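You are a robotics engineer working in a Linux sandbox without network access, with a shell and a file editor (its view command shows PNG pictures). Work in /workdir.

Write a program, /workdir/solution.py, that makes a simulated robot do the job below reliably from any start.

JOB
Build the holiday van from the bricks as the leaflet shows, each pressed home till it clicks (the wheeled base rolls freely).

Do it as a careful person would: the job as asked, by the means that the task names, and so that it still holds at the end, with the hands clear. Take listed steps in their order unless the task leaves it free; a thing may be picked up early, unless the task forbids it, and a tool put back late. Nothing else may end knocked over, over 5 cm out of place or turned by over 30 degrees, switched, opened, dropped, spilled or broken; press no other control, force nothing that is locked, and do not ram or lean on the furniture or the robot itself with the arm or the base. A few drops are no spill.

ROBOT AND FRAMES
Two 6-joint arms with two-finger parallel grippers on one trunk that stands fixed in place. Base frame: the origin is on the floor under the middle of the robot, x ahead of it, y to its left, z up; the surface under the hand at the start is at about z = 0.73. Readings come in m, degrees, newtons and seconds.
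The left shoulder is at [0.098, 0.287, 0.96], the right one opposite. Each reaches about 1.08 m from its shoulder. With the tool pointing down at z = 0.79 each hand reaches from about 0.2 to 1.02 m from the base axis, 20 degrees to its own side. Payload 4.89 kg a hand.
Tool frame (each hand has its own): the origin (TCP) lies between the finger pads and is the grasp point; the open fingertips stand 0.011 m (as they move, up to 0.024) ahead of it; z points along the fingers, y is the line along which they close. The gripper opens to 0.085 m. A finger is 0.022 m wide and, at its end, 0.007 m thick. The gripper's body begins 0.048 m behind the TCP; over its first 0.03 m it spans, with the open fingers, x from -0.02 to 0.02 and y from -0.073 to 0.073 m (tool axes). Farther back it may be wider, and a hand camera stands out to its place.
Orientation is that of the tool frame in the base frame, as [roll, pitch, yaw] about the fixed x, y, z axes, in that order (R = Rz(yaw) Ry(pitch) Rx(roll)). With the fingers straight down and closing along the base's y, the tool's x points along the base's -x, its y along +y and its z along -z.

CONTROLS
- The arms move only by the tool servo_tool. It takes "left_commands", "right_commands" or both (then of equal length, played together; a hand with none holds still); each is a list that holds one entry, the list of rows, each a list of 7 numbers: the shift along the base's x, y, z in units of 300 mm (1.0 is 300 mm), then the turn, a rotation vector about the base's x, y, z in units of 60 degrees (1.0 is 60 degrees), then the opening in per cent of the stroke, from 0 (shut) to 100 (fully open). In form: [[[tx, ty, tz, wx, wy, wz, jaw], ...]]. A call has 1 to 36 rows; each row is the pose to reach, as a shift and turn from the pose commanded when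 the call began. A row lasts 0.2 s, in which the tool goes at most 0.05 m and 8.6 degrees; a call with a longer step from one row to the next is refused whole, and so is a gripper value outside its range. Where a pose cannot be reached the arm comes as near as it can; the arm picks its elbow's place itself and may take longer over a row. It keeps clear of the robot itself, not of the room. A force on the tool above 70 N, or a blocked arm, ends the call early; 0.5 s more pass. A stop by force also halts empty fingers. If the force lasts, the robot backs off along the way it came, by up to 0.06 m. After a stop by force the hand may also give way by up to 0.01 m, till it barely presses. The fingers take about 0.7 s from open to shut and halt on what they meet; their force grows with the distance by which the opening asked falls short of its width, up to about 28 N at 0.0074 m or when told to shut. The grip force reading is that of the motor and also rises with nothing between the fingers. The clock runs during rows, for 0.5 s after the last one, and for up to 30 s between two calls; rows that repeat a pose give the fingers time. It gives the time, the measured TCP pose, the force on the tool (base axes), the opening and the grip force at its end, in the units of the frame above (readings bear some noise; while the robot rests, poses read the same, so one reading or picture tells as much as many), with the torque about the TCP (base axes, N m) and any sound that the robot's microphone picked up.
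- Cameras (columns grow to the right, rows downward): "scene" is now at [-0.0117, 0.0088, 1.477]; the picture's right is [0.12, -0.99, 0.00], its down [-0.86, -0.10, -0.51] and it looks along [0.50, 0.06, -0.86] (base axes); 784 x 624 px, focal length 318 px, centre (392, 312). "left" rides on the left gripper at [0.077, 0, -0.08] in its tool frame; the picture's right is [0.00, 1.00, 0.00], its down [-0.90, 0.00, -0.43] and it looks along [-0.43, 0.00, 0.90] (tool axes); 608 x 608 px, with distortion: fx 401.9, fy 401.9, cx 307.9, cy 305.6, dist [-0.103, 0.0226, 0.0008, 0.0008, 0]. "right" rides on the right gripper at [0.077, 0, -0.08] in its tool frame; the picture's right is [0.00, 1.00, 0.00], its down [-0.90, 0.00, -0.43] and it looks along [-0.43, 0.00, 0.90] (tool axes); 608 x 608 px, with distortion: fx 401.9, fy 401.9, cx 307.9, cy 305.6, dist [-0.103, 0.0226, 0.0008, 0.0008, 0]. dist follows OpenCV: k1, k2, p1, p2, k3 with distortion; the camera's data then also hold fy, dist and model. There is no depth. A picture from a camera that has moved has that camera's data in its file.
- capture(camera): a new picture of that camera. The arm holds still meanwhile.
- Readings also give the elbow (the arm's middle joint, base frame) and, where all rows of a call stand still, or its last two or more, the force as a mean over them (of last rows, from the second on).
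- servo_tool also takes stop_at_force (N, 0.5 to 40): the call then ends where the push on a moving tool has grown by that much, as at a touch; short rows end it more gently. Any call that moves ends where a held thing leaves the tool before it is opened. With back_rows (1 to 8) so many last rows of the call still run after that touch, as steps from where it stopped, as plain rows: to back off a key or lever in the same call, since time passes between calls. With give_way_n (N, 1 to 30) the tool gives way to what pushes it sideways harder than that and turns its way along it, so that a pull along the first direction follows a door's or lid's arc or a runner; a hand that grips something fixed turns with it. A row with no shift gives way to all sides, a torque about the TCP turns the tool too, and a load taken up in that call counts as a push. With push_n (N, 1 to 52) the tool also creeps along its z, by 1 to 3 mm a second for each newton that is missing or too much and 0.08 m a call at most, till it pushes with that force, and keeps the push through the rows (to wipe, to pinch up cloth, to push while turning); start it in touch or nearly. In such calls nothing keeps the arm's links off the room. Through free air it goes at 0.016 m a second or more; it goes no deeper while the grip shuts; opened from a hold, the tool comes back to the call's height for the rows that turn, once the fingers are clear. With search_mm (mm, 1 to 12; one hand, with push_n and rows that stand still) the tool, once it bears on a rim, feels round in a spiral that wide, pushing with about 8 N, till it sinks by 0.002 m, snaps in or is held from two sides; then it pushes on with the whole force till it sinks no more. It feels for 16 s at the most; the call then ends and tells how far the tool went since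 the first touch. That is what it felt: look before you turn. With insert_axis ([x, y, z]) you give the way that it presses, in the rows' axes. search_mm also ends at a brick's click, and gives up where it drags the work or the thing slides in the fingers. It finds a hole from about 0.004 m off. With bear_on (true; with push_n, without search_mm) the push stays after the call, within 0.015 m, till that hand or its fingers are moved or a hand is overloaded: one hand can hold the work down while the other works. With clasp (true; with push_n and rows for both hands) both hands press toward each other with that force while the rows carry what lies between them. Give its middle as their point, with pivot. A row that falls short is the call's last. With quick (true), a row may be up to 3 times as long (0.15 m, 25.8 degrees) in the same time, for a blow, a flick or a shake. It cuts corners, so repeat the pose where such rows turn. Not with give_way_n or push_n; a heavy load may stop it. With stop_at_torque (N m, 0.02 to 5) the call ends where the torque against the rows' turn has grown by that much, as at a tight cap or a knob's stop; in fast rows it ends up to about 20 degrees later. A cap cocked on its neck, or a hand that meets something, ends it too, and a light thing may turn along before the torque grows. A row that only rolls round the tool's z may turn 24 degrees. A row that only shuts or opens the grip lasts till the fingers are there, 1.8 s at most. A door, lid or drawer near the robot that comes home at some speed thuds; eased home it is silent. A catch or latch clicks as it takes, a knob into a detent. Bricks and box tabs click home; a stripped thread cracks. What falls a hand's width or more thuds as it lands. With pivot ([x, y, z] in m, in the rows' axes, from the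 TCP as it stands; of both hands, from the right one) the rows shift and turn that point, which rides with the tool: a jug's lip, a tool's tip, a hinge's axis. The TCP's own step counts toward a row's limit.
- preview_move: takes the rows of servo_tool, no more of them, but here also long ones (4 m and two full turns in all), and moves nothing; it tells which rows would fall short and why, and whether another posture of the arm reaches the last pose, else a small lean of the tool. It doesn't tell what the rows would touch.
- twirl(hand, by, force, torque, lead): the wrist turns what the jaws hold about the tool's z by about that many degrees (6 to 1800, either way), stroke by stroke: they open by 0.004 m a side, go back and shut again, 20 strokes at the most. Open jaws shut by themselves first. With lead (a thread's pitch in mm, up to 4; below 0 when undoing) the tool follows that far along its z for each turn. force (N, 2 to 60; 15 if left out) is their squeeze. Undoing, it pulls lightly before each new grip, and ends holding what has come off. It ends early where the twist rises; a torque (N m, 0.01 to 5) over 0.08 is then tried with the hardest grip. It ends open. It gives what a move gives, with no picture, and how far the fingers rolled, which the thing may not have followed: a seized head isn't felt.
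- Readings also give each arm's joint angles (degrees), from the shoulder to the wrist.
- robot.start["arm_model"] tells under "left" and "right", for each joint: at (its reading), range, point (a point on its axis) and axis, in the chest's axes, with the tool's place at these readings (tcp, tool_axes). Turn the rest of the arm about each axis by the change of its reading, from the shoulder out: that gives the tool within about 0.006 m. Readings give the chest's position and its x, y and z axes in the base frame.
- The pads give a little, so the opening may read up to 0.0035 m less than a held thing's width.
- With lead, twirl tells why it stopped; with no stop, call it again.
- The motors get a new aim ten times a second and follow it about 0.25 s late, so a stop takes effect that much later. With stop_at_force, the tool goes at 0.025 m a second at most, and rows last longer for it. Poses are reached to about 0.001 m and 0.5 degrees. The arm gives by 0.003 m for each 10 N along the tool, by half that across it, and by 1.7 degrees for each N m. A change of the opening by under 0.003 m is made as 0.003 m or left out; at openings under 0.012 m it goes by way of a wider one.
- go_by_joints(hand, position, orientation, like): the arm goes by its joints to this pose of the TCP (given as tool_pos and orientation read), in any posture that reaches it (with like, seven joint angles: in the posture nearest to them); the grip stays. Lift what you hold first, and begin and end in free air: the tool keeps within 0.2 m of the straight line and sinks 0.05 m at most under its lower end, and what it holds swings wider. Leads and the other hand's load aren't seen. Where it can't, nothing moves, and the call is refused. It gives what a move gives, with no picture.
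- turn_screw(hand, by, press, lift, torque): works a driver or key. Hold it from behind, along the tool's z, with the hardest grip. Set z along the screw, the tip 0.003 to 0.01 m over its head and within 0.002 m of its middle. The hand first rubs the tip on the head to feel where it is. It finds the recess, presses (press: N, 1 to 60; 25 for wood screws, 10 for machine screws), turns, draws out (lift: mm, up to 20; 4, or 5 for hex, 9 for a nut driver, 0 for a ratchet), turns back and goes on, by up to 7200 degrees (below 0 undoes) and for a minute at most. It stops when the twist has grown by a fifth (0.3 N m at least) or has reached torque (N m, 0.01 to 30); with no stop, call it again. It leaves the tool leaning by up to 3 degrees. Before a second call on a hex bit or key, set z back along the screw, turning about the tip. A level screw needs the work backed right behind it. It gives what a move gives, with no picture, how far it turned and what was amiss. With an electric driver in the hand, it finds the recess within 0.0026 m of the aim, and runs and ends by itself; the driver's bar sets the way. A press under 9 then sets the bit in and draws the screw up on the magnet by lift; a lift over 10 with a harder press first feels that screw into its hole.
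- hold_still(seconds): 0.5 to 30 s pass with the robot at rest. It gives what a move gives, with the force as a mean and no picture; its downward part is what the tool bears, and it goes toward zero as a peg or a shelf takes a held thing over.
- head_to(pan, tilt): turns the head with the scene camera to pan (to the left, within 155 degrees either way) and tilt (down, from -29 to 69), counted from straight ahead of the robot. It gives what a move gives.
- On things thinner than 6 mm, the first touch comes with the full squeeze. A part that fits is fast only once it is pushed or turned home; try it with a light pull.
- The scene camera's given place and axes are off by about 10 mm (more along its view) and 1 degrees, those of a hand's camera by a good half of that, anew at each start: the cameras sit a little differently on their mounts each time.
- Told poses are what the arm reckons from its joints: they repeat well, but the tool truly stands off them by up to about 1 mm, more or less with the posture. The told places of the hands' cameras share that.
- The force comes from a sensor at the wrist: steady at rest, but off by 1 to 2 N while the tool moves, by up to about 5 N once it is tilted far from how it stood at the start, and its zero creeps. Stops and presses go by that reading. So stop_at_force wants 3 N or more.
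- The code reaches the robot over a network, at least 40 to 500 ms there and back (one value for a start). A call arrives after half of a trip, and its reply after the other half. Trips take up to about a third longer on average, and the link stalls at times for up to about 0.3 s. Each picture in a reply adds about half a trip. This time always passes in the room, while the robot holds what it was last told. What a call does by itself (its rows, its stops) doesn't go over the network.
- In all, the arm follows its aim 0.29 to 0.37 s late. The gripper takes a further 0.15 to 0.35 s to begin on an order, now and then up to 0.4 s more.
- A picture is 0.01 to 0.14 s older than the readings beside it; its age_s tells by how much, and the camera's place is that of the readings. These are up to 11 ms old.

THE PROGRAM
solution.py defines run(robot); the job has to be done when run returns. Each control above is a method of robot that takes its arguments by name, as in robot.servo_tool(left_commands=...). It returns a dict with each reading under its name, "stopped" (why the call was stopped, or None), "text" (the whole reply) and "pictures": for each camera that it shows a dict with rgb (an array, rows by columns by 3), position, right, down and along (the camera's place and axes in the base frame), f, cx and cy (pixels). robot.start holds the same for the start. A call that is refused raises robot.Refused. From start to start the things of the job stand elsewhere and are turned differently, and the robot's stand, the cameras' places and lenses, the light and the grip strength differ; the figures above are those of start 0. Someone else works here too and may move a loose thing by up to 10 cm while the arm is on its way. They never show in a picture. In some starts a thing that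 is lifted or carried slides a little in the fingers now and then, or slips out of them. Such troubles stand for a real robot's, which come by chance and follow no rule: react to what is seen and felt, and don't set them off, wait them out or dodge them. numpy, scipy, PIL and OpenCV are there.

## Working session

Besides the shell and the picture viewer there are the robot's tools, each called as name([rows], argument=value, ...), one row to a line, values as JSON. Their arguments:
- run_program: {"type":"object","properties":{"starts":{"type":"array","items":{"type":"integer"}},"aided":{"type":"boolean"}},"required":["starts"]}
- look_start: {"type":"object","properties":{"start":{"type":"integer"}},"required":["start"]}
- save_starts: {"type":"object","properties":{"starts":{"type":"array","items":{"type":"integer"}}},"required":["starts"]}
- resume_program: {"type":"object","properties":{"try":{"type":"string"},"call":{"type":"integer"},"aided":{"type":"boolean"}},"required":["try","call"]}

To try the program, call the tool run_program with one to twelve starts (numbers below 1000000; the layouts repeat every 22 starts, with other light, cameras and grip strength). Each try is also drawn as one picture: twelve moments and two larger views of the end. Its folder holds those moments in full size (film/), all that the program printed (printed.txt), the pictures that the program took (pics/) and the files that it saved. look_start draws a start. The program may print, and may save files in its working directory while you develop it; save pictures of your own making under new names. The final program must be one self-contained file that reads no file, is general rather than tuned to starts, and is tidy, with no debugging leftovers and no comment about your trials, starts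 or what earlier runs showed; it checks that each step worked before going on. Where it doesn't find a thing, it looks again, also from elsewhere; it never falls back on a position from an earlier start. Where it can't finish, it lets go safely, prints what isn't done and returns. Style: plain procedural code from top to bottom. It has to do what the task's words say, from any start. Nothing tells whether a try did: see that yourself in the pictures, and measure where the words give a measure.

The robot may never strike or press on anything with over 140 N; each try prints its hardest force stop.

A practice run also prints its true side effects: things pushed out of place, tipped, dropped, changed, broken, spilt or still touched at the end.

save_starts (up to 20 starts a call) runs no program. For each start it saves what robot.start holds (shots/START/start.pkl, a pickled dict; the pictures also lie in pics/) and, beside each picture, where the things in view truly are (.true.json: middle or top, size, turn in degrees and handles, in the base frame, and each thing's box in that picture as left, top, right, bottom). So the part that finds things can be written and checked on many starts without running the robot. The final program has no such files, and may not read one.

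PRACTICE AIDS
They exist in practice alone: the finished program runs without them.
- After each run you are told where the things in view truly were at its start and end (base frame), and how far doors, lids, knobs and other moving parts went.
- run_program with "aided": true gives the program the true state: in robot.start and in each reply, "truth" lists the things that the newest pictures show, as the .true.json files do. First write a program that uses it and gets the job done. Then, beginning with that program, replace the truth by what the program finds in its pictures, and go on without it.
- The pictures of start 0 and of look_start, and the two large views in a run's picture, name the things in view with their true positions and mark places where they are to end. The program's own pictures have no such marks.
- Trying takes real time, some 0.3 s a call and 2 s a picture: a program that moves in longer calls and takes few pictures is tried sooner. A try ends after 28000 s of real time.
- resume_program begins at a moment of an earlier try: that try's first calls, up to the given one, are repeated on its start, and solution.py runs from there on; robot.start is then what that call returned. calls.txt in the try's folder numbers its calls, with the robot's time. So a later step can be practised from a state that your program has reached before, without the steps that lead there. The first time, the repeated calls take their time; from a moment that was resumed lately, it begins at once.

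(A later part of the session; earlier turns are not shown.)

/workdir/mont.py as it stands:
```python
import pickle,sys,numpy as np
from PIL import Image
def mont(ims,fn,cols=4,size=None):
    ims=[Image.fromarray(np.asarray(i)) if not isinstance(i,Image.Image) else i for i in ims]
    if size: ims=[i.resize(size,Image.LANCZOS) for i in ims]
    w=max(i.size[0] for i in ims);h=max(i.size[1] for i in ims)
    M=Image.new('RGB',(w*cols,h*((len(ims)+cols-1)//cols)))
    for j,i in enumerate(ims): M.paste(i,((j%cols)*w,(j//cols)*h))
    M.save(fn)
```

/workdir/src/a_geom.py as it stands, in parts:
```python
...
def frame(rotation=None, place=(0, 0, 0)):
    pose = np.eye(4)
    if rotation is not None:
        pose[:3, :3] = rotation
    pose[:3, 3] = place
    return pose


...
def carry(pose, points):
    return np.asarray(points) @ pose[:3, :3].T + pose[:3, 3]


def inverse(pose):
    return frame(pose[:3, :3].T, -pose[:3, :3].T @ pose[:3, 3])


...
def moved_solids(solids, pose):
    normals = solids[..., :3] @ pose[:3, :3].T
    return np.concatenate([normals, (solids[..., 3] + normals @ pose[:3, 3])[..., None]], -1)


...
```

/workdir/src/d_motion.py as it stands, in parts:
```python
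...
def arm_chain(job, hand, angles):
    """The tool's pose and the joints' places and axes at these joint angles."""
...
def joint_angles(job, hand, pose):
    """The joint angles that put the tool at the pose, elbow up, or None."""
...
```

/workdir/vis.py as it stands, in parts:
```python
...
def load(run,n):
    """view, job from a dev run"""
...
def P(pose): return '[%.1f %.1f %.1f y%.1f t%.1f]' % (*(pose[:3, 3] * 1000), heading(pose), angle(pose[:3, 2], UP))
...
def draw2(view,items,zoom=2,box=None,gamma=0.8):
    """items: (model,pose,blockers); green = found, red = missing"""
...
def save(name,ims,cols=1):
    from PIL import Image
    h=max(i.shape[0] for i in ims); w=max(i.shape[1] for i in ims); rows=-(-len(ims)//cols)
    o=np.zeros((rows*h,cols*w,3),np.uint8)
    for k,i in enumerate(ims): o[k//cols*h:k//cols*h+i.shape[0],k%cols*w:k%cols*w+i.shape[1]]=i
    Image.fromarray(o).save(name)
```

```bash
cd /workdir && cat > t26.py <<'EOF'
from vis import *
rows=pickle.load(open('/tmp/rows.pkl','rb'))
def dense(pl,n=8): return np.vstack([np.linspace(a,b,n) for a,b in zip(pl[:-1],pl[1:])])
R=[]
for s,hand,poses,why,row,text,job in rows:
    ang=joint_angles(job,hand,poses[row-1])
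    if ang is None: print('noik',why,row); continue
    other=HANDS[hand=='left']
    oa=job['now'][other+'_joint angles']; ot,op,_=arm_chain(job,other,oa)
    t,p,_=arm_chain(job,hand,ang)
    wr=np.r_[dense(np.r_[p[3:],[carry(t,(0,0,-0.1))]]),[carry(t,(0.085,0,-0.1))]]
    oth=dense(np.r_[[op[0]-0.15*UP],op,[ot[:3,3]]])
    d=np.linalg.norm(wr[:,None]-oth[None],axis=2); i,j=np.unravel_index(d.argmin(),d.shape)
    own=dense(np.r_[[p[0]-0.15*UP],p[:4]]); d2=np.linalg.norm(wr[16:,None]-own[None],axis=2).min()
    R.append((why[:7]+why[-9:],row,d.min(),i/8,j/8,ang,wr[:,0].min(),d2,hand,t))
import collections
for w in sorted(set(r[0] for r in R)):
    X=[r for r in R if r[0]==w]; print(w,len(X))
    for k,n in ((2,'dother'),(6,'minx'),(7,'own')): print('  ',n,np.percentile([r[k] for r in X],[0,2,10,50,90,100]).round(3).tolist())
    print('   j6',np.percentile([abs(r[5][6]) for r in X],[0,2,10,50,90,100]))
for r in R:
    if 'body' in r[0] or 'joint 3' in r[0]: print(r[0],r[1],r[8],'%.3f %.3f'%(r[6],r[7]),r[5].round(0),P(r[9]))
print()
for r in [r for r in R if 'joint 6' in r[0]][:14]: print(r[0],r[1],r[8],r[5].round(0),P(r[9]))
print()
for r in sorted([r for r in R if 'other' in r[0]],key=lambda r:-r[2])[:12]: print(r[0],r[1],r[8],'%.3f'%r[2],r[3],r[4],r[5].round(0),P(r[9]))
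EOF
python3 t26.py
```

```text
noik the arm would meet the robot's body 15
noik the arm would meet the robot's body 14
every r in reach 1270
   dother [0.079, 0.127, 0.184, 0.44, 0.717, 0.909]
   minx [-0.212, 0.016, 0.098, 0.231, 0.349, 0.448]
   own [0.114, 0.162, 0.225, 0.386, 0.412, 0.412]
   j6 [  0.25   3.07  17.97  81.13 146.51 169.81]
joint 3shoulder) 4
   dother [0.213, 0.216, 0.229, 0.285, 0.385, 0.42]
   minx [0.324, 0.324, 0.325, 0.347, 0.394, 0.405]
   own [0.412, 0.412, 0.412, 0.412, 0.412, 0.412]
   j6 [132.59 132.99 134.6  141.31 146.56 147.95]
joint 6shoulder) 104
   dother [0.125, 0.132, 0.181, 0.303, 0.461, 0.876]
   minx [0.047, 0.065, 0.102, 0.201, 0.309, 0.358]
   own [0.164, 0.212, 0.283, 0.393, 0.412, 0.412]
   j6 [112.72 114.28 120.72 138.97 156.4  168.93]
the armot's body 25
   dother [0.209, 0.213, 0.229, 0.53, 0.715, 0.798]
   minx [-0.268, -0.234, -0.112, 0.063, 0.162, 0.219]
   own [0.087, 0.089, 0.147, 0.213, 0.346, 0.391]
   j6 [  0.15   4.73  11.63  56.27 120.53 161.68]
the armother arm 95
   dother [0.071, 0.08, 0.092, 0.121, 0.174, 0.207]
   minx [0.045, 0.071, 0.106, 0.173, 0.237, 0.288]
   own [0.365, 0.378, 0.391, 0.412, 0.412, 0.412]
   j6 [  0.61   2.1    9.79  64.47 123.28 149.18]
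the armot's body 20 right 0.088 0.242 [-52.   5.   0. 142. 119.  54. 119.] [427.6 -439.9 834.3 y-5.9 t135.0]
the armot's body 17 left 0.058 0.172 [-56.  -2.   0. 154. 109.  62. 121.] [317.6 362.9 812.7 y7.1 t130.4]
the armot's body 20 right 0.034 0.174 [ 61.  18.   0. 154. 156. 145.  93.] [234.2 -237.2 813.2 y168.0 t123.8]
the armot's body 19 right -0.106 0.092 [-16. -24.   0. 156. 113.  78.  -0.] [243.2 -281.1 829.7 y163.9 t158.1]
the armot's body 17 left -0.019 0.160 [-57. -22.   0. 152.  99.  74.  56.] [285.7 396.7 848.4 y-56.4 t144.6]
joint 3shoulder) 20 right 0.324 0.412 [  47.   69.    0.   45.  145.  123. -148.] [700.8 273.6 833.9 y9.7 t135.6]
the armot's body 15 left -0.109 0.146 [-52. -42.   0. 145.  89.  84. -74.] [266.5 427.8 926.7 y159.4 t164.4]
the armot's body 20 right 0.139 0.385 [ 65.  30.   0. 107. 113. 112.  21.] [219.3 32.2 794.0 y-135.3 t147.8]
the armot's body 14 right -0.090 0.168 [ -37.  -27.    0.  140.   74.   74. -106.] [261.1 -322.8 942.2 y-124.0 t138.9]
the armot's body 17 right -0.268 0.151 [-15. -53.   0. 153.  99.  91. -91.] [231.9 -330.9 906.7 y-104.6 t179.1]
the armot's body 13 right -0.093 0.174 [-51. -36.   0. 140.  77.  77.  36.] [275.2 -386.0 952.9 y88.7 t149.9]
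the armot's body 15 right -0.197 0.153 [-36. -49.   0. 147.  89.  84. -90.] [256.9 -363.7 928.1 y-126.3 t169.0]
the armot's body 20 right 0.002 0.148 [  21.   -8.    0.  158.  144.  110. -162.] [242.0 -295.8 805.9 y3.9 t159.1]
the armot's body 20 left 0.150 0.391 [ 64.  55.   0. 104. 211. 110.  27.] [329.7 -258.0 775.3 y161.2 t125.5]
joint 3shoulder) 20 right 0.367 0.412 [  40.   74.    0.   25.  124.   71. -139.] [672.4 376.8 849.7 y1.8 t149.1]
the armot's body 12 left -0.021 0.174 [-71. -39.   0. 142.  79.  75.  37.] [284.2 463.4 951.3 y-68.3 t152.4]
the armot's body 20 right 0.152 0.319 [ 55.  48.   0. 127. 234.  78. -60.] [258.2 182.1 814.8 y-42.7 t120.6]
the armot's body 19 right 0.191 0.213 [ 22.  56.   0. 148. 259. 101. -83.] [442.3 -168.7 788.2 y-80.5 t123.6]
the armot's body 20 right 0.219 0.280 [ 19.  24.   0. 135. 115.  61.  63.] [200.4 -103.3 762.4 y111.2 t128.8]
the armot's body 20 left 0.074 0.294 [ 65.  38.   0. 132. 190. 135.  33.] [294.8 -1.2 787.2 y145.1 t131.0]
the armot's body 18 left 0.125 0.317 [ 61.  25.   0. 125. 110. 125. -12.] [221.5 139.3 789.1 y105.0 t128.8]
joint 3shoulder) 20 right 0.327 0.412 [  47.   69.    0.   33.  128.   76. -133.] [586.8 419.4 864.7 y0.5 t150.9]
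the armot's body 19 left 0.165 0.364 [ 63.  36.   0. 103.  88. 117.  20.] [224.0 55.1 793.9 y140.5 t123.3]
the armot's body 20 right 0.063 0.313 [ 69.  34.   0. 128. 162. 136. -12.] [260.8 -5.3 770.7 y-102.9 t134.3]
joint 3shoulder) 20 right 0.405 0.412 [  34.   84.    0.   24.  132.   41. -143.] [665.5 378.7 775.9 y11.3 t126.7]
the armot's body 20 left 0.156 0.298 [ 44.  19.   0. 132. 120.  99. -42.] [203.3 146.3 761.6 y86.9 t147.8]
the armot's body 18 right 0.091 0.229 [-38.   5.   0. 145. 118.  81. 147.] [318.8 -399.6 790.8 y-2.3 t147.0]
the armot's body 18 right -0.114 0.087 [-26. -28.   0. 151.  99.  82. -10.] [239.3 -320.6 859.3 y164.8 t153.9]
the armot's body 20 left 0.137 0.282 [ 48.  17.   0. 135. 142.  92. -38.] [211.9 63.0 766.8 y93.2 t169.9]

joint 6shoulder) 19 right [  41.   27.    0.   95.  119.   86. -140.] [427.3 90.4 882.3 y0.4 t175.3]
joint 6shoulder) 18 right [  45.   35.    0.  104.  163.   83. -142.] [438.3 183.0 838.5 y5.6 t154.7]
joint 6shoulder) 20 right [  27.    5.    0.  129.  105.  109. -157.] [298.5 -239.2 861.3 y3.0 t145.4]
joint 6shoulder) 19 left [  39.   54.    0.   58.  105.   84. -148.] [560.6 -195.8 818.0 y-6.6 t170.7]
joint 6shoulder) 18 right [  41.   50.    0.   73.  127.  110. -142.] [605.2 125.1 802.5 y3.9 t159.6]
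joint 6shoulder) 18 right [  49.   54.    0.   65.  141.   80. -137.] [489.1 353.2 831.6 y6.7 t156.3]
joint 6shoulder) 19 left [  34.   26.    0.  110.  129.   98. -154.] [444.7 44.4 809.5 y-8.4 t169.1]
joint 6shoulder) 18 right [  65.   23.    0.  131.  177.  116. -121.] [253.7 60.3 842.4 y-2.4 t145.4]
joint 6shoulder) 18 left [  43.   42.    0.   89.  116.  142. -133.] [567.2 24.1 850.6 y-13.6 t126.5]
joint 6shoulder) 16 right [  51.   24.    0.  112.  152.   83. -129.] [312.8 157.0 866.7 y0.6 t161.9]
joint 6shoulder) 20 right [  45.   43.    0.   85.  119.   71. -145.] [375.4 195.0 783.0 y10.1 t158.8]
joint 6shoulder) 17 left [  51.   16.    0.  126.  159.   92. -133.] [289.7 -68.7 858.8 y-2.4 t162.5]
joint 6shoulder) 17 right [  43.   13.    0.  128.  116.  122. -141.] [309.0 -178.3 838.1 y10.2 t140.6]
joint 6shoulder) 20 left [  27.    9.    0.  127.  133.   89. -162.] [380.7 100.6 855.4 y-8.8 t177.8]

the armother arm 17 right 0.207 3.875 1.875 [  50.   40.    0.   98.  154.   47. -126.] [273.3 295.4 858.4 y10.2 t134.7]
the armother arm 20 left 0.204 2.5 2.75 [ 71.  49.   0. 106. 165. 146.   2.] [319.4 -130.8 764.7 y110.0 t123.8]
the armother arm 20 left 0.201 2.625 7.875 [  59.   54.    0.   74.  156.   96. -130.] [401.2 -367.5 796.9 y-4.3 t151.7]
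the armother arm 17 right 0.197 2.625 2.5 [ 67.  30.   0. 103. 112. 136. -40.] [303.4 53.0 863.1 y-73.5 t130.4]
the armother arm 18 right 0.188 2.5 7.875 [  50.   52.    0.   50.   71.   78. -141.] [355.5 222.6 883.4 y4.1 t146.8]
the armother arm 19 right 0.187 2.875 2.5 [  68.   43.    0.  110.  175.  131. -128.] [314.5 153.9 787.3 y11.4 t134.3]
the armother arm 19 left 0.187 3.875 2.5 [  58.   42.    0.   90.  153.   57. -121.] [230.6 -353.0 868.0 y-10.3 t141.0]
the armother arm 20 right 0.182 2.375 2.5 [ 65.  35.   0.  95. 101. 130. 149.] [307.2 62.9 844.0 y98.9 t131.8]
the armother arm 19 right 0.178 2.875 1.875 [ 72.  35.   0. 111. 143. 145. -63.] [289.6 92.4 844.1 y-57.4 t124.8]
the armother arm 20 left 0.175 2.875 7.875 [  57.   55.    0.   76.  177.   87. -128.] [426.5 -402.5 846.7 y3.2 t134.1]
the armother arm 19 left 0.173 2.625 2.75 [ 70.  38.   0. 107. 158. 137. 118.] [308.3 -149.8 833.0 y-115.3 t131.7]
the armother arm 17 right 0.165 3.875 1.875 [ 55.  32.   0.  96. 138.  58. -13.] [231.6 274.0 890.2 y-113.6 t146.7]
```

```bash
cd /workdir && python3 - <<'EOF'
import pickle
v=pickle.load(open('/workdir/runs/018_start55/view080.pkl','rb')); print(v['now']['right_joint angles'],v['now']['right_orientation'])
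EOF
sed -n '/BUILD 7/,$p' runs/018_start55/log.txt | awk '$2>=299 && $2<=309' | cut -c6-150 | sed 's/  */ /g' | head -20
cat > st.py <<'EOF'
import sys,re,glob
# compact history of every put_on
for run in sys.argv[1:]:
  for d in sorted(glob.glob('runs/%s*'%run)):
    print(d); cur=None; F=0; n=0
    for l in open(d+'/log.txt'):
        if 'BUILD ' in l and '####' in l: name=' '.join(l.split()[-2:])
        if '> put_on' in l: cur=[]; n=0
        if cur is None: continue
        m=re.search(r'\. ([lr]) .*F \[([-\d.]+), ([-\d.]+), ([-\d.]+)\]',l)
        if m:
            F=float(m.group(4)); hand=m.group(1); n+=1
            if 'heard' in l: cur.append('%s@%.0f'%(l.split('heard')[1].strip(': \n')[:12],F))
            if 'STOP' in l: cur.append('STOP')
        m=re.search(r'= measure (.*?) ?\[([-\d.]+) ([-\d.]+) ([-\d.]+)',l)
        if m:
            if float(m.group(4))<50 or m.group(1)!='None': cur.append('%s(%s %s|%s%s)'%('' if m.group(1)=='None' else m.group(1)[:8],m.group(2),m.group(3),m.group(4),' F%.0f'%F if F>4 else '')+('x%d'%n if n>2 else '')); 
            n=0
        if '> push_home' in l: cur.append('PUSH')
        m=re.search(r'check_seat (.*)',l)
        if m: cur.append('seat'+m.group(1).strip())
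        if ('####' in l or '> fetch' in l or 'END' in l or '> put_back' in l) and cur is not None:
            print('  ',last,hand,' '.join(cur)[:int(__import__('os').environ.get('W',330))]); cur=None
        last=name
EOF
python3 st.py 018_start50 018_start52 018_start54 018_start56 | grep -v STOP$
```

```text
[64.7, 33.9, 0.0, 96.6, 139.6, 97.6, -175.1] [173.2, -9.7, 59.8]
299 . r 18 [302.2 -14.5 919.3 y-64.5 t179.9] [-0.09 -0.05 0.15] F [-0.5, -0.4, 0.2] w25.9 t763 
300 . r 12 [268.2 228.9 846.4 y10.3 t179.8] [ 0.02 -0.3 0.01] F [-0.9, 0.1, 0.2] w25.9 t766 
301 look right view79
301 = detect ((yellow[274.2 169.8 736.2 y63.3 t20.5] s0.85/1.00 r354, window[275.6 229.7 737.7 y11.0 t19.3] s0.83/1.00 r299), ([223.1 314.1 75
301 < inspect window[275.6 229.7 737.7 y11.0 t19.3] s0.83/1.00 r299 
301 = plan_for <right window tool[262.2 229.7 775.8 y11.0 t160.7] w16/27 BUILD> 
301 > grasp (<right window tool[262.2 229.7 775.8 y11.0 t160.7] w16/27 BUILD>)
302 . r 6 [252.9 229.6 835.2 y10.5 t167.0] [ 8.86 -0.04 7.49] F [-1.3, 0.2, 0.8] w25.9 t772 
303 . r 2 [253.0 229.5 835.1 y10.5 t167.1] [ 8.96 -0.14 7.39] F [-1.3, 0.2, 0.7] w25.9 t773 
304 . r 2 [252.9 229.5 835.1 y10.5 t167.1] [ 8.86 -0.14 7.39] F [-1.3, 0.0, 0.2] w25.9 t774 
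304 < grasp False 
304 = plan_for <right window tool[278.3 232.3 773.7 y-169.6 t170.4] w16/27 down[418.7 226.3 775.1 y-150.0 t170.0][406.0 219.0 742.0 y30.0 t0.0]
304 > inspect (right, window[275.6 229.7 737.7 y11.0 t19.3] s0.83/1.00 r299, 10.09)
305 . r 18 [252.9 229.5 835.1 y10.5 t167.1] [-10.06 -0.13 -4.96] F [-1.2, 0.3, 0.5] w25.9 t775 
306 . r 11 [252.9 229.5 835.1 y10.5 t167.1] [-15.64 -0.21 -7.72] F [-0.9, 0.2, 0.3] w25.9 t776 
307 . r 17 [255.4 229.6 836.6 y59.7 t168.2] [-7.73 -0.04 -3.54] F [-1.1, 0.1, 0.0] w25.9 t778 
308 . r 10 [254.5 230.7 836.8 y59.8 t168.2] [-14.04 0.99 -6.02] F [-0.6, 0.2, 0.2] w25.9 t780 
309 look right view80
309 = detect ((), ([212.1 305.1 754. ])) 
309 < fetch False 
runs/018_start50
   0 brick r (-0.9 -0.8|32.7) (-0.2 -0.2|6.2) (-0.4 -0.1|2.8 F15) click@18 seat[-0.1 -0.1 -0.1 y-0.1 t0.0]
   1 brick r (-1.9 0.3|37.3)x3 (-1.8 -0.1|5.8) (-0.3 0.0|2.4 F17)x5 click@16 seat[-0.0 -0.1 -0.3 y0.1 t0.0]
   2 brick l (0.4 -0.9|40.7) (2.4 -0.1|5.4) (0.4 0.1|2.6 F17)x5 click@15 seat[0.3 0.0 0.1 y0.1 t0.0]
   3 slope r (1.8 0.5|40.7) (1.6 0.3|6.4) (0.1 -0.1|2.9 F14)x5 (0.1 -0.1|2.6 F19) click@22 seat[0.2 -0.1 -0.6 y0.0 t0.0]
   4 windscreen l (-1.0 -0.9|16.6) (0.1 -0.1|6.3) (-0.7 -0.3|3.9 F20)x5 (-0.9 -0.5|6.0) click@13 seat[0.1 -0.1 0.7 y0.1 t0.0]
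   5 brick r (0.7 0.2|5.8) (0.3 -0.8|3.5 F17)x5 (0.3 -0.8|3.5 F23) (0.4 -0.8|3.4 F31) (0.5 -0.9|3.3 F37) seat[0.6 -6.7 4.0 y-0.6 t0.0]
runs/018_start52
   0 brick r (-0.3 0.1|33.3) (-0.2 -0.5|6.1) (-0.4 -0.2|2.9 F17)x5 (-0.3 -0.0|0.5 F16) click@28 seat[-0.0 -0.1 -0.1 y-0.1 t0.0]
   1 brick r (-1.6 0.1|41.0) (-2.0 -0.3|6.3) (-0.2 -0.1|3.0 F14) click@18 seat[-0.1 -0.2 0.5 y0.1 t0.0]
   2 brick l (0.4 -0.1|41.5) (1.5 0.1|5.6) (0.1 0.0|2.7 F17)x5 click@16 seat[0.1 -0.0 0.4 y-0.0 t0.0]
   3 slope r (1.7 0.4|40.1) (1.1 -0.2|5.9) (0.1 0.1|2.8 F14) click@18 seat[0.4 0.1 -0.2 y0.2 t0.0]
   4 windscreen r (-0.6 0.0|22.6) (-0.4 -0.5|6.3) (0.6 0.2|-0.2 F10)x3 click@20 seat[0.2 -0.0 0.1 y0.2 t0.0]
   5 brick r (0.0 0.2|6.1) (-0.7 0.0|1.9 F16)x3 (-0.9 -0.0|0.1 F19) click@28 seat[-0.4 0.1 0.1 y-0.1 t0.0]
   6 window l (-0.9 -0.2|20.5) (-0.3 0.4|5.3)x5 click@11 seat[0.2 0.0 -0.3 y0.0 t0.0]
   7 window r (-1.9 0.1|21.2) (0.1 -0.2|5.7) (-0.3 -2.1|4.8 F17)x4 (-0.3 -1.6|5.6) click@11 seat[-0.3 0.1 -0.1 y0.1 t0.0]
   8 brick r (-2.3 0.1|41.8) (-1.4 -0.5|5.6) (-0.9 -0.1|2.6 F16)x5 (-0.7 -0.1|2.3 F21) click@24 seat[-0.1 -0.1 -0.0 y-0.0 t0.0]
   9 plate r (-0.1 -0.1|22.7)x3 (-0.3 -0.0|5.8) (-0.2 -0.0|3.1 F16) (-0.3 0.0|2.9 F20) (-0.5 -0.0|2.5 F19) seat[0.3 -0.0 2.6 y-0.3 t0.0] PUSH click@33 seat[-0.2 -0.0 -0.1 y-0.0 t0.0]
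   10 plate r (1.6 -0.1|28.8) (1.3 0.3|5.7) (0.1 0.0|3.0 F16) (0.2 -0.0|2.3 F19) (0.3 -0.0|1.5 F21) seat[-0.3 0.1 1.4 y0.3 t0.0] PUSH click@34 seat[0.2 0.0 -0.2 y0.0 t0.0]
   11 yellow l (-0.2 0.4|22.5) (0.3 0.1|5.5) (-0.4 -0.2|3.7 F18)x5 (-0.6 -0.2|5.9) (0.2 -0.1|0.6 F9) click@24 seat[0.2 -0.0 -0.3 y-0.0 t0.0]
   12 red r (-0.8 0.0|41.5) (-1.1 -0.1|6.1) click@10 seat[-0.1 0.1 -0.1 y0.1 t0.0]
   13 green r (1.3 -0.1|41.5) (0.4 -0.0|6.2) click@10 seat[0.6 -0.1 -1.0 y0.2 t0.0]
runs/018_start54
   0 brick l (0.8 0.1|32.2) (-0.2 0.0|5.8) (-0.5 -0.0|2.6 F17) click@13 seat[0.1 0.1 0.2 y-0.1 t0.0]
   1 brick l (-1.8 0.2|42.0) (-1.4 -0.0|5.6) (-0.1 -0.1|3.0 F15)x5 click@17 seat[-0.3 -0.0 -0.2 y0.1 t0.0]
   2 brick l (1.9 -0.1|40.6) (1.3 0.1|5.9) (-0.3 -0.0|2.9 F16) (-0.3 -0.0|0.2 F17) click@27 seat[-0.2 0.0 -0.4 y-0.1 t0.0]
   3 slope r (1.7 -0.0|41.6) (-0.1 0.4|7.1) (1.5 0.5|4.0 F19) (-0.1 0.6|7.6) (0.1 0.6|5.5 F21) (0.3 0.6|5.5) (0.8 0.6|5.5 F19)x5 (0.9 0.6|5.5) (-0.3 0.2|5.5 F17)x5 (-1.0 -0.1|6.2) (-0.1 0.6|5.5 F19) (-0.0 0.6|5.5) (1.4 -0.3|4.1 F20)x5 (0.2 -0.7|7.2) (-0.2 0.6|5.5 F18)x5 (-0.0 0.6|5.4) (1.4 -0.2|4.1 F16)x5 (-0.2 -0.2|7.4) (0.6 0.5|5.5 F17)x4 
   3 slope r (1.8 -0.1|41.3) (1.7 -0.4|5.7) (-1.5 0.7|5.2 F17)x5 (-0.2 -0.0|4.4) (-0.9 -0.0|5.8) (0.4 -0.2|2.9 F15)x5 click@17 seat[0.4 -0.1 -0.2 y-0.1 t0.0]
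   4 windscreen r (0.7 -0.4|21.4) (-0.4 -0.1|5.9) (0.5 -0.1|-0.1 F9)x5 click@22 seat[-0.1 0.3 0.4 y0.3 t0.0]
   5 brick r (0.1 0.2|5.5) (0.8 0.3|3.4 F14)x3 (0.7 0.2|3.6 F22) (0.1 0.2|6.3) (0.9 0.3|3.5 F16)x3 (0.8 0.2|3.7 F21) (0.5 0.2|6.3) (1.0 0.1|3.7 F16) (0.8 -0.1|6.3) (-0.4 -0.1|3.3 F13)x3 (-0.4 -0.0|2.9 F22) click@22 seat[-0.0 0.0 0.0 y0.1 t0.0]
   6 window l (-1.1 0.1|20.3) (-0.1 0.2|6.1) click@11 seat[-0.0 0.1 0.2 y-0.2 t0.0]
   7 window l (-1.1 0.3|20.7) (-0.3 -0.4|5.8)x5 (-0.2 -0.4|0.3 F11) click@24 seat[-0.0 0.2 0.2 y0.0 t0.0]
   8 brick r (-2.1 -0.8|41.5) (-1.8 -0.2|6.0) (-0.2 -0.2|3.4 F14) (-0.1 -0.2|3.1 F22) click@21 seat[-0.1 -0.1 -0.2 y0.2 t0.0]
   9 plate r (-0.3 -0.9|21.7) (-0.0 0.2|5.4) (-0.0 -0.1|3.4 F16)x4 (-0.0 -0.1|3.3 F20) (-0.0 -0.1|2.6 F24) (-0.2 -0.1|1.9 F30) seat[0.9 0.0 1.9 y0.2 t0.0] PUSH click@43 seat[0.3 -0.0 0.6 y0.1 t0.0]
   10 plate r (2.4 -0.1|27.2) (1.4 -0.3|5.9) (0.2 0.1|2.9 F14)x5 (0.2 0.0|2.1 F18) (0.5 0.1|1.1 F24) (0.1 0.1|0.9 F31) seat[-0.0 0.0 0.6 y0.1 t0.0] PUSH click@34 seat[0.1 0.0 -0.2 y0.0 t0.0]
   11 yellow l (-0.2 0.7|22.2) (-0.1 0.1|6.1) click@11 seat[-0.4 0.1 -0.7 y-0.0 t0.0]
   12 red r (-1.4 -0.5|41.5) (-0.2 0.6|7.1) (-0.2 0.5|5.0 F16)x5 (-0.4 0.5|5.9) (0.1 -0.1|5.1 F16)x5 (0.2 -0.1|6.0) (-0.2 0.0|4.8 F18)x5 (-0.1 -0.0|5.8) (-0.1 0.0|4.9 F18)x5 (-0.2 0.0|4.9) (-0.2 0.3|5.1 F18) (-0.4 0.3|4.9) (-0.5 -0.5|4.4 F18)x5 (-0.3 -0.6|5.8) click@10 seat[0.8 -0.0 0.8 y-0.1 t0.0]
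   13 green r (1.9 -0.1|41.2) (0.7 -0.0|6.4) (-0.2 0.2|0.3 F8)x5 click@20 seat[0.3 0.1 -0.9 y-0.2 t0.0]
runs/018_start56
   0 brick l (0.4 -0.3|33.1) (-0.4 -0.2|5.4) (-0.6 0.0|2.6 F15)x5 (-0.5 0.0|-0.1 F16) click@30 seat[-0.1 0.0 -0.0 y0.0 t0.0]
   1 brick l (-1.3 -0.1|40.6) (-1.5 0.3|5.6) (-0.2 -0.0|2.9 F16)x3 click@19 seat[-0.2 -0.0 -0.2 y0.0 t0.0]
   2 brick l (1.5 -0.4|42.0) (1.4 0.0|5.7) (-0.4 0.0|2.7 F15)x5 click@18 seat[-0.2 0.0 -0.5 y0.1 t0.0]
   3 slope r (0.8 -0.8|41.1) (2.0 0.0|5.4) (0.3 -0.1|3.1 F16)x3 (0.5 -0.1|2.6 F22) click@24 seat[0.3 -0.1 0.1 y0.0 t0.0]
   4 windscreen r (0.2 0.2|21.4) (-0.2 0.5|5.8) click@10 seat[-0.2 0.2 0.6 y0.1 t0.0]
   5 brick r (0.1 0.5|5.6) (-0.2 0.2|2.7 F14)x3 (-0.2 0.2|2.4 F19) click@21 seat[0.2 0.1 -0.5 y-0.0 t0.0]
   6 window r (-1.5 0.2|20.8) STOP (0.1 0.1|19.7) STOP (0.1 0.0|19.7)x5 (0.6 -0.1|5.5)x5 click@10 seat[1.0 0.1 1.5 y0.1 t0.0]
   7 window l (-1.2 0.5|20.1) (-0.3 -0.3|6.0)x3 click@8 seat[-0.3 -0.4 0.1 y-0.3 t0.0]
   8 brick r (-1.9 -0.0|40.9) (-1.5 -0.3|6.4) (-1.2 0.3|3.8 F19)x5 (-1.4 0.3|5.9) (-0.0 -0.1|2.9 F14)x5 (0.0 -0.0|2.5 F21) (-0.1 -0.1|-0.0 F24) click@34 seat[0.2 0.0 -0.6 y0.1 t0.0]
   9 plate r (-0.1 0.1|21.6) (-0.2 0.0|6.4) (0.0 0.0|2.9 F14)x3 (0.0 0.0|2.8 F19) (0.1 0.0|2.5 F26) (0.2 0.0|1.8 F27) seat[0.8 0.0 1.2 y0.2 t0.0] PUSH click@41 seat[0.2 0.1 -0.3 y0.0 t0.0]
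   10 plate r (0.9 -0.0|28.0) (1.8 0.0|5.8) (0.2 0.1|3.2 F14) (0.1 0.1|2.8 F21) (0.4 0.1|0.5 F23) click@30 seat[-0.0 0.0 0.2 y0.0 t0.0]
   11 yellow r (0.2 -0.1|20.9) (-0.1 -0.2|5.6) (-0.1 -0.1|0.2 F10)x5 click@20 seat[-0.3 -0.0 -0.7 y0.1 t0.0]
   12 red r (-1.7 -0.1|40.5) (-0.2 0.0|6.6) (-0.7 0.1|4.1 F18)x5 (-0.4 0.0|6.5) (-0.7 0.1|4.2 F16) (-0.5 0.1|6.5) (-0.1 -0.0|0.4 F10) click@20 seat[0.1 0.0 -0.2 y-0.2 t0.0]
   13 green r (1.2 0.3|40.7) (1.0 -0.3|7.2) click@9 seat[0.4 -0.1 -0.8 y0.0 t0.0]
```

```bash
cd /workdir && cat t22.py; sed -n '/BUILD 3/,/BUILD 4/p' runs/018_start54/log.txt | grep "look\|see_held\|track_van\|measure" | awk '/look/{v=$NF} /see_held/{h=$6" "$7" "$8" "$10} /track_van/{t=$6" "$7" "$8" "$9" "$11} /measure/{print v,h,"|",t,"|",$6,$7,$8}' | head -24;  sed -n '/BUILD 12/,/BUILD 13/p' runs/018_start54/log.txt | grep "look\|see_held\|track_van\|measure" | awk '/look/{v=$NF} /see_held/{h=$6" "$7" "$8" "$10} /track_van/{t=$6" "$7" "$8" "$9" "$11} /measure/{print v,h,"|",t,"|",$6,$7,$8}' | head -9
```

```text
from vis import *
import sys
ims=[]
run=sys.argv[1]
for n in map(int,sys.argv[2:]):
    v,job=load(run,n); h=job['held']; m=MODELS[h['kind']]
    vb=[moved_solids(MODELS['van']['bodies'],job['van']['pose'])]
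    r=locate(v,m,v['tool']@h['grip'],3*MM,3*MM,vb); print(r['support'],P(inverse(v['tool'])@r['pose']))
    ld=[moved_solids(m['solids'],r['pose'])]
    q=locate(v,MODELS['van'],job['van']['pose'],3*MM,3*MM,ld); print(q['support'],P(q['pose']),P(job['van']['pose']))
    print([round(fit([v], MODELS["van"], q["pose"] @ frame(None, PITCH * np.array(hop)), blockers=ld)['support'],2) for hop in ((1, 0, 0), (-1, 0, 0), (0, 1, 0), (0, -1, 0))])
    ims.append(draw2(v,[(m,r['pose'],vb),(MODELS['van'],q['pose'],ld)],1.6,(90,60,530,460)))
save('o.png',ims)
view34 [-4.3 -0.0 20.2 t179.8] | van[665.7 69.3 742.1 y-91.0 s0.60/0.86 | [1.7 -0.0 41.6
view35 [-2.5 -0.3 18.3 t179.7] | van[665.6 69.5 742.5 y-91.0 s0.61/0.68 | [-0.1 0.4 7.1
view36 [-4.1 -0.0 20.0 t179.0] | van[665.8 70.7 742.3 y-91.0 s0.61/0.68 | [1.5 0.5 4.0
view37 [-2.5 -0.1 18.1 t179.6] | van[665.7 70.9 742.2 y-91.0 s0.61/0.68 | [-0.1 0.6 7.6
view38 [-2.2 0.3 18.0 t179.5] | van[666.0 72.2 742.2 y-90.9 s0.61/0.67 | [0.1 0.6 5.5
view39 [-2.2 0.2 17.9 t179.4] | van[665.9 72.2 742.3 y-90.9 s0.61/0.67 | [0.3 0.6 5.5
view40 [-2.4 0.3 17.7 t179.4] | van[666.0 73.1 742.3 y-90.9 s0.61/0.67 | [0.8 0.6 5.5
view41 [-2.4 0.1 17.5 t179.4] | van[665.9 73.1 742.3 y-90.8 s0.61/0.67 | [0.9 0.6 5.5
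view42 [-2.6 0.1 17.6 t179.3] | van[666.0 74.1 742.3 y-90.8 s0.60/0.68 | [-0.3 0.2 5.5
view43 [-2.7 0.2 17.2 t179.4] | van[666.1 73.5 742.3 y-90.6 s0.59/0.65 | [-1.0 -0.1 6.2
view44 [-2.5 0.3 17.2 t179.4] | van[666.2 74.6 742.0 y-90.6 s0.61/0.68 | [-0.1 0.6 5.5
view45 [-2.6 0.3 17.2 t179.4] | van[666.2 74.5 742.1 y-90.6 s0.61/0.68 | [-0.0 0.6 5.5
view46 [-3.6 0.3 18.5 t178.8] | van[666.0 75.8 742.2 y-90.6 s0.60/0.68 | [1.4 -0.3 4.1
view47 [-2.3 0.2 16.8 t179.3] | van[665.9 75.5 742.2 y-90.8 s0.61/0.68 | [0.2 -0.7 7.2
view48 [-2.4 0.2 16.6 t179.4] | van[666.0 75.2 742.1 y-90.8 s0.60/0.68 | [-0.2 0.6 5.5
view49 [-2.6 0.1 16.4 t179.2] | van[665.9 75.4 742.1 y-90.7 s0.60/0.68 | [-0.0 0.6 5.4
view50 [-3.8 -0.2 17.5 t178.8] | van[665.8 76.5 742.1 y-90.7 s0.61/0.68 | [1.4 -0.2 4.1
view51 [-2.3 -0.1 15.6 t179.4] | van[665.8 76.5 742.3 y-90.7 s0.60/0.68 | [-0.2 -0.2 7.4
view52 [-2.3 0.2 15.3 t179.5] | van[665.9 77.5 742.3 y-90.7 s0.61/0.68 | [0.6 0.5 5.5
view53 [-2.4 0.1 15.4 t179.4] | van[665.9 77.3 742.4 y-90.7 s0.61/0.67 | [0.7 0.5 6.4
view54 [-2.4 0.2 15.4 t179.4] | van[666.0 78.3 742.2 y-90.6 s0.60/0.68 | [-0.3 0.5 5.5
view55 [-2.5 0.2 15.3 t179.4] | van[666.0 78.5 742.2 y-90.6 s0.60/0.68 | [-0.2 0.5 5.5
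view58 [-3.9 0.1 20.4 t179.3] | van[665.6 78.3 742.3 y-90.7 s0.61/0.86 | [1.8 -0.1 41.3
view59 [-3.9 -0.2 20.2 t179.2] | van[665.8 78.4 742.2 y-90.6 s0.60/0.68 | [1.7 -0.4 5.7
view125 [0.3 0.1 30.0 t179.1] | van[666.6 96.5 742.3 y-90.5 s0.67/0.95 | [-1.4 -0.5 41.5
view126 [1.9 0.2 29.1 t179.6] | van[666.6 96.1 742.3 y-90.5 s0.69/0.82 | [-0.2 0.6 7.1
view127 [1.6 0.3 29.1 t179.5] | van[666.6 96.3 742.3 y-90.5 s0.69/0.82 | [-0.2 0.5 5.0
view128 [1.8 0.1 28.7 t179.6] | van[666.6 95.6 742.4 y-90.5 s0.70/0.82 | [-0.4 0.5 5.9
view129 [1.9 0.2 28.7 t179.4] | van[666.5 96.3 742.2 y-90.5 s0.70/0.81 | [0.1 -0.1 5.1
view130 [1.9 -0.0 28.9 t179.4] | van[666.7 96.2 742.1 y-90.5 s0.69/0.82 | [0.2 -0.1 6.0
view131 [1.6 0.1 28.9 t179.6] | van[666.5 96.4 742.2 y-90.5 s0.70/0.81 | [-0.2 0.0 4.8
view132 [1.5 0.0 29.0 t179.5] | van[666.7 96.8 742.3 y-90.5 s0.69/0.82 | [-0.1 -0.0 5.8
view133 [1.8 0.1 28.7 t179.4] | van[666.6 97.9 742.3 y-90.6 s0.70/0.81 | [-0.1 0.0 4.9
```

```bash
cd /workdir && cat > t27.py <<'EOF'
from vis import *
import sys
ims=[]
for n,grips in ((35,[(-4.3,0,20.2),(-2.5,-0.3,18.3)]),(126,[(0.3,0.1,30),(1.9,0.2,29.1)])):
    v,job=load('018_start54',n); h=job['held']; m=MODELS[h['kind']]
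    vb=[moved_solids(MODELS['van']['bodies'],job['van']['pose'])]
    for g in grips:
        r=fit([v],m,v['tool']@frame(h['grip'][:3,:3],np.array(g)*MM),blockers=vb,spins=[v['tool'][:3,1]])
        print(n,r['support'],P(inverse(v['tool'])@r['pose']))
        ims.append(draw2(v,[(m,r['pose'],vb)],2.4,(180,230,440,420)))
save('o.png',ims)
EOF
python3 t27.py
```

```text
35 0.6137119893721581 [-4.2 -0.4 20.0 y-180.0 t179.1]
35 0.6570979208560667 [-2.5 -0.3 18.3 y-180.0 t179.7]
126 0.6487573106552524 [2.0 0.2 29.0 y-0.0 t179.6]
126 0.649304789252552 [2.0 0.2 29.0 y-0.0 t179.6]
```

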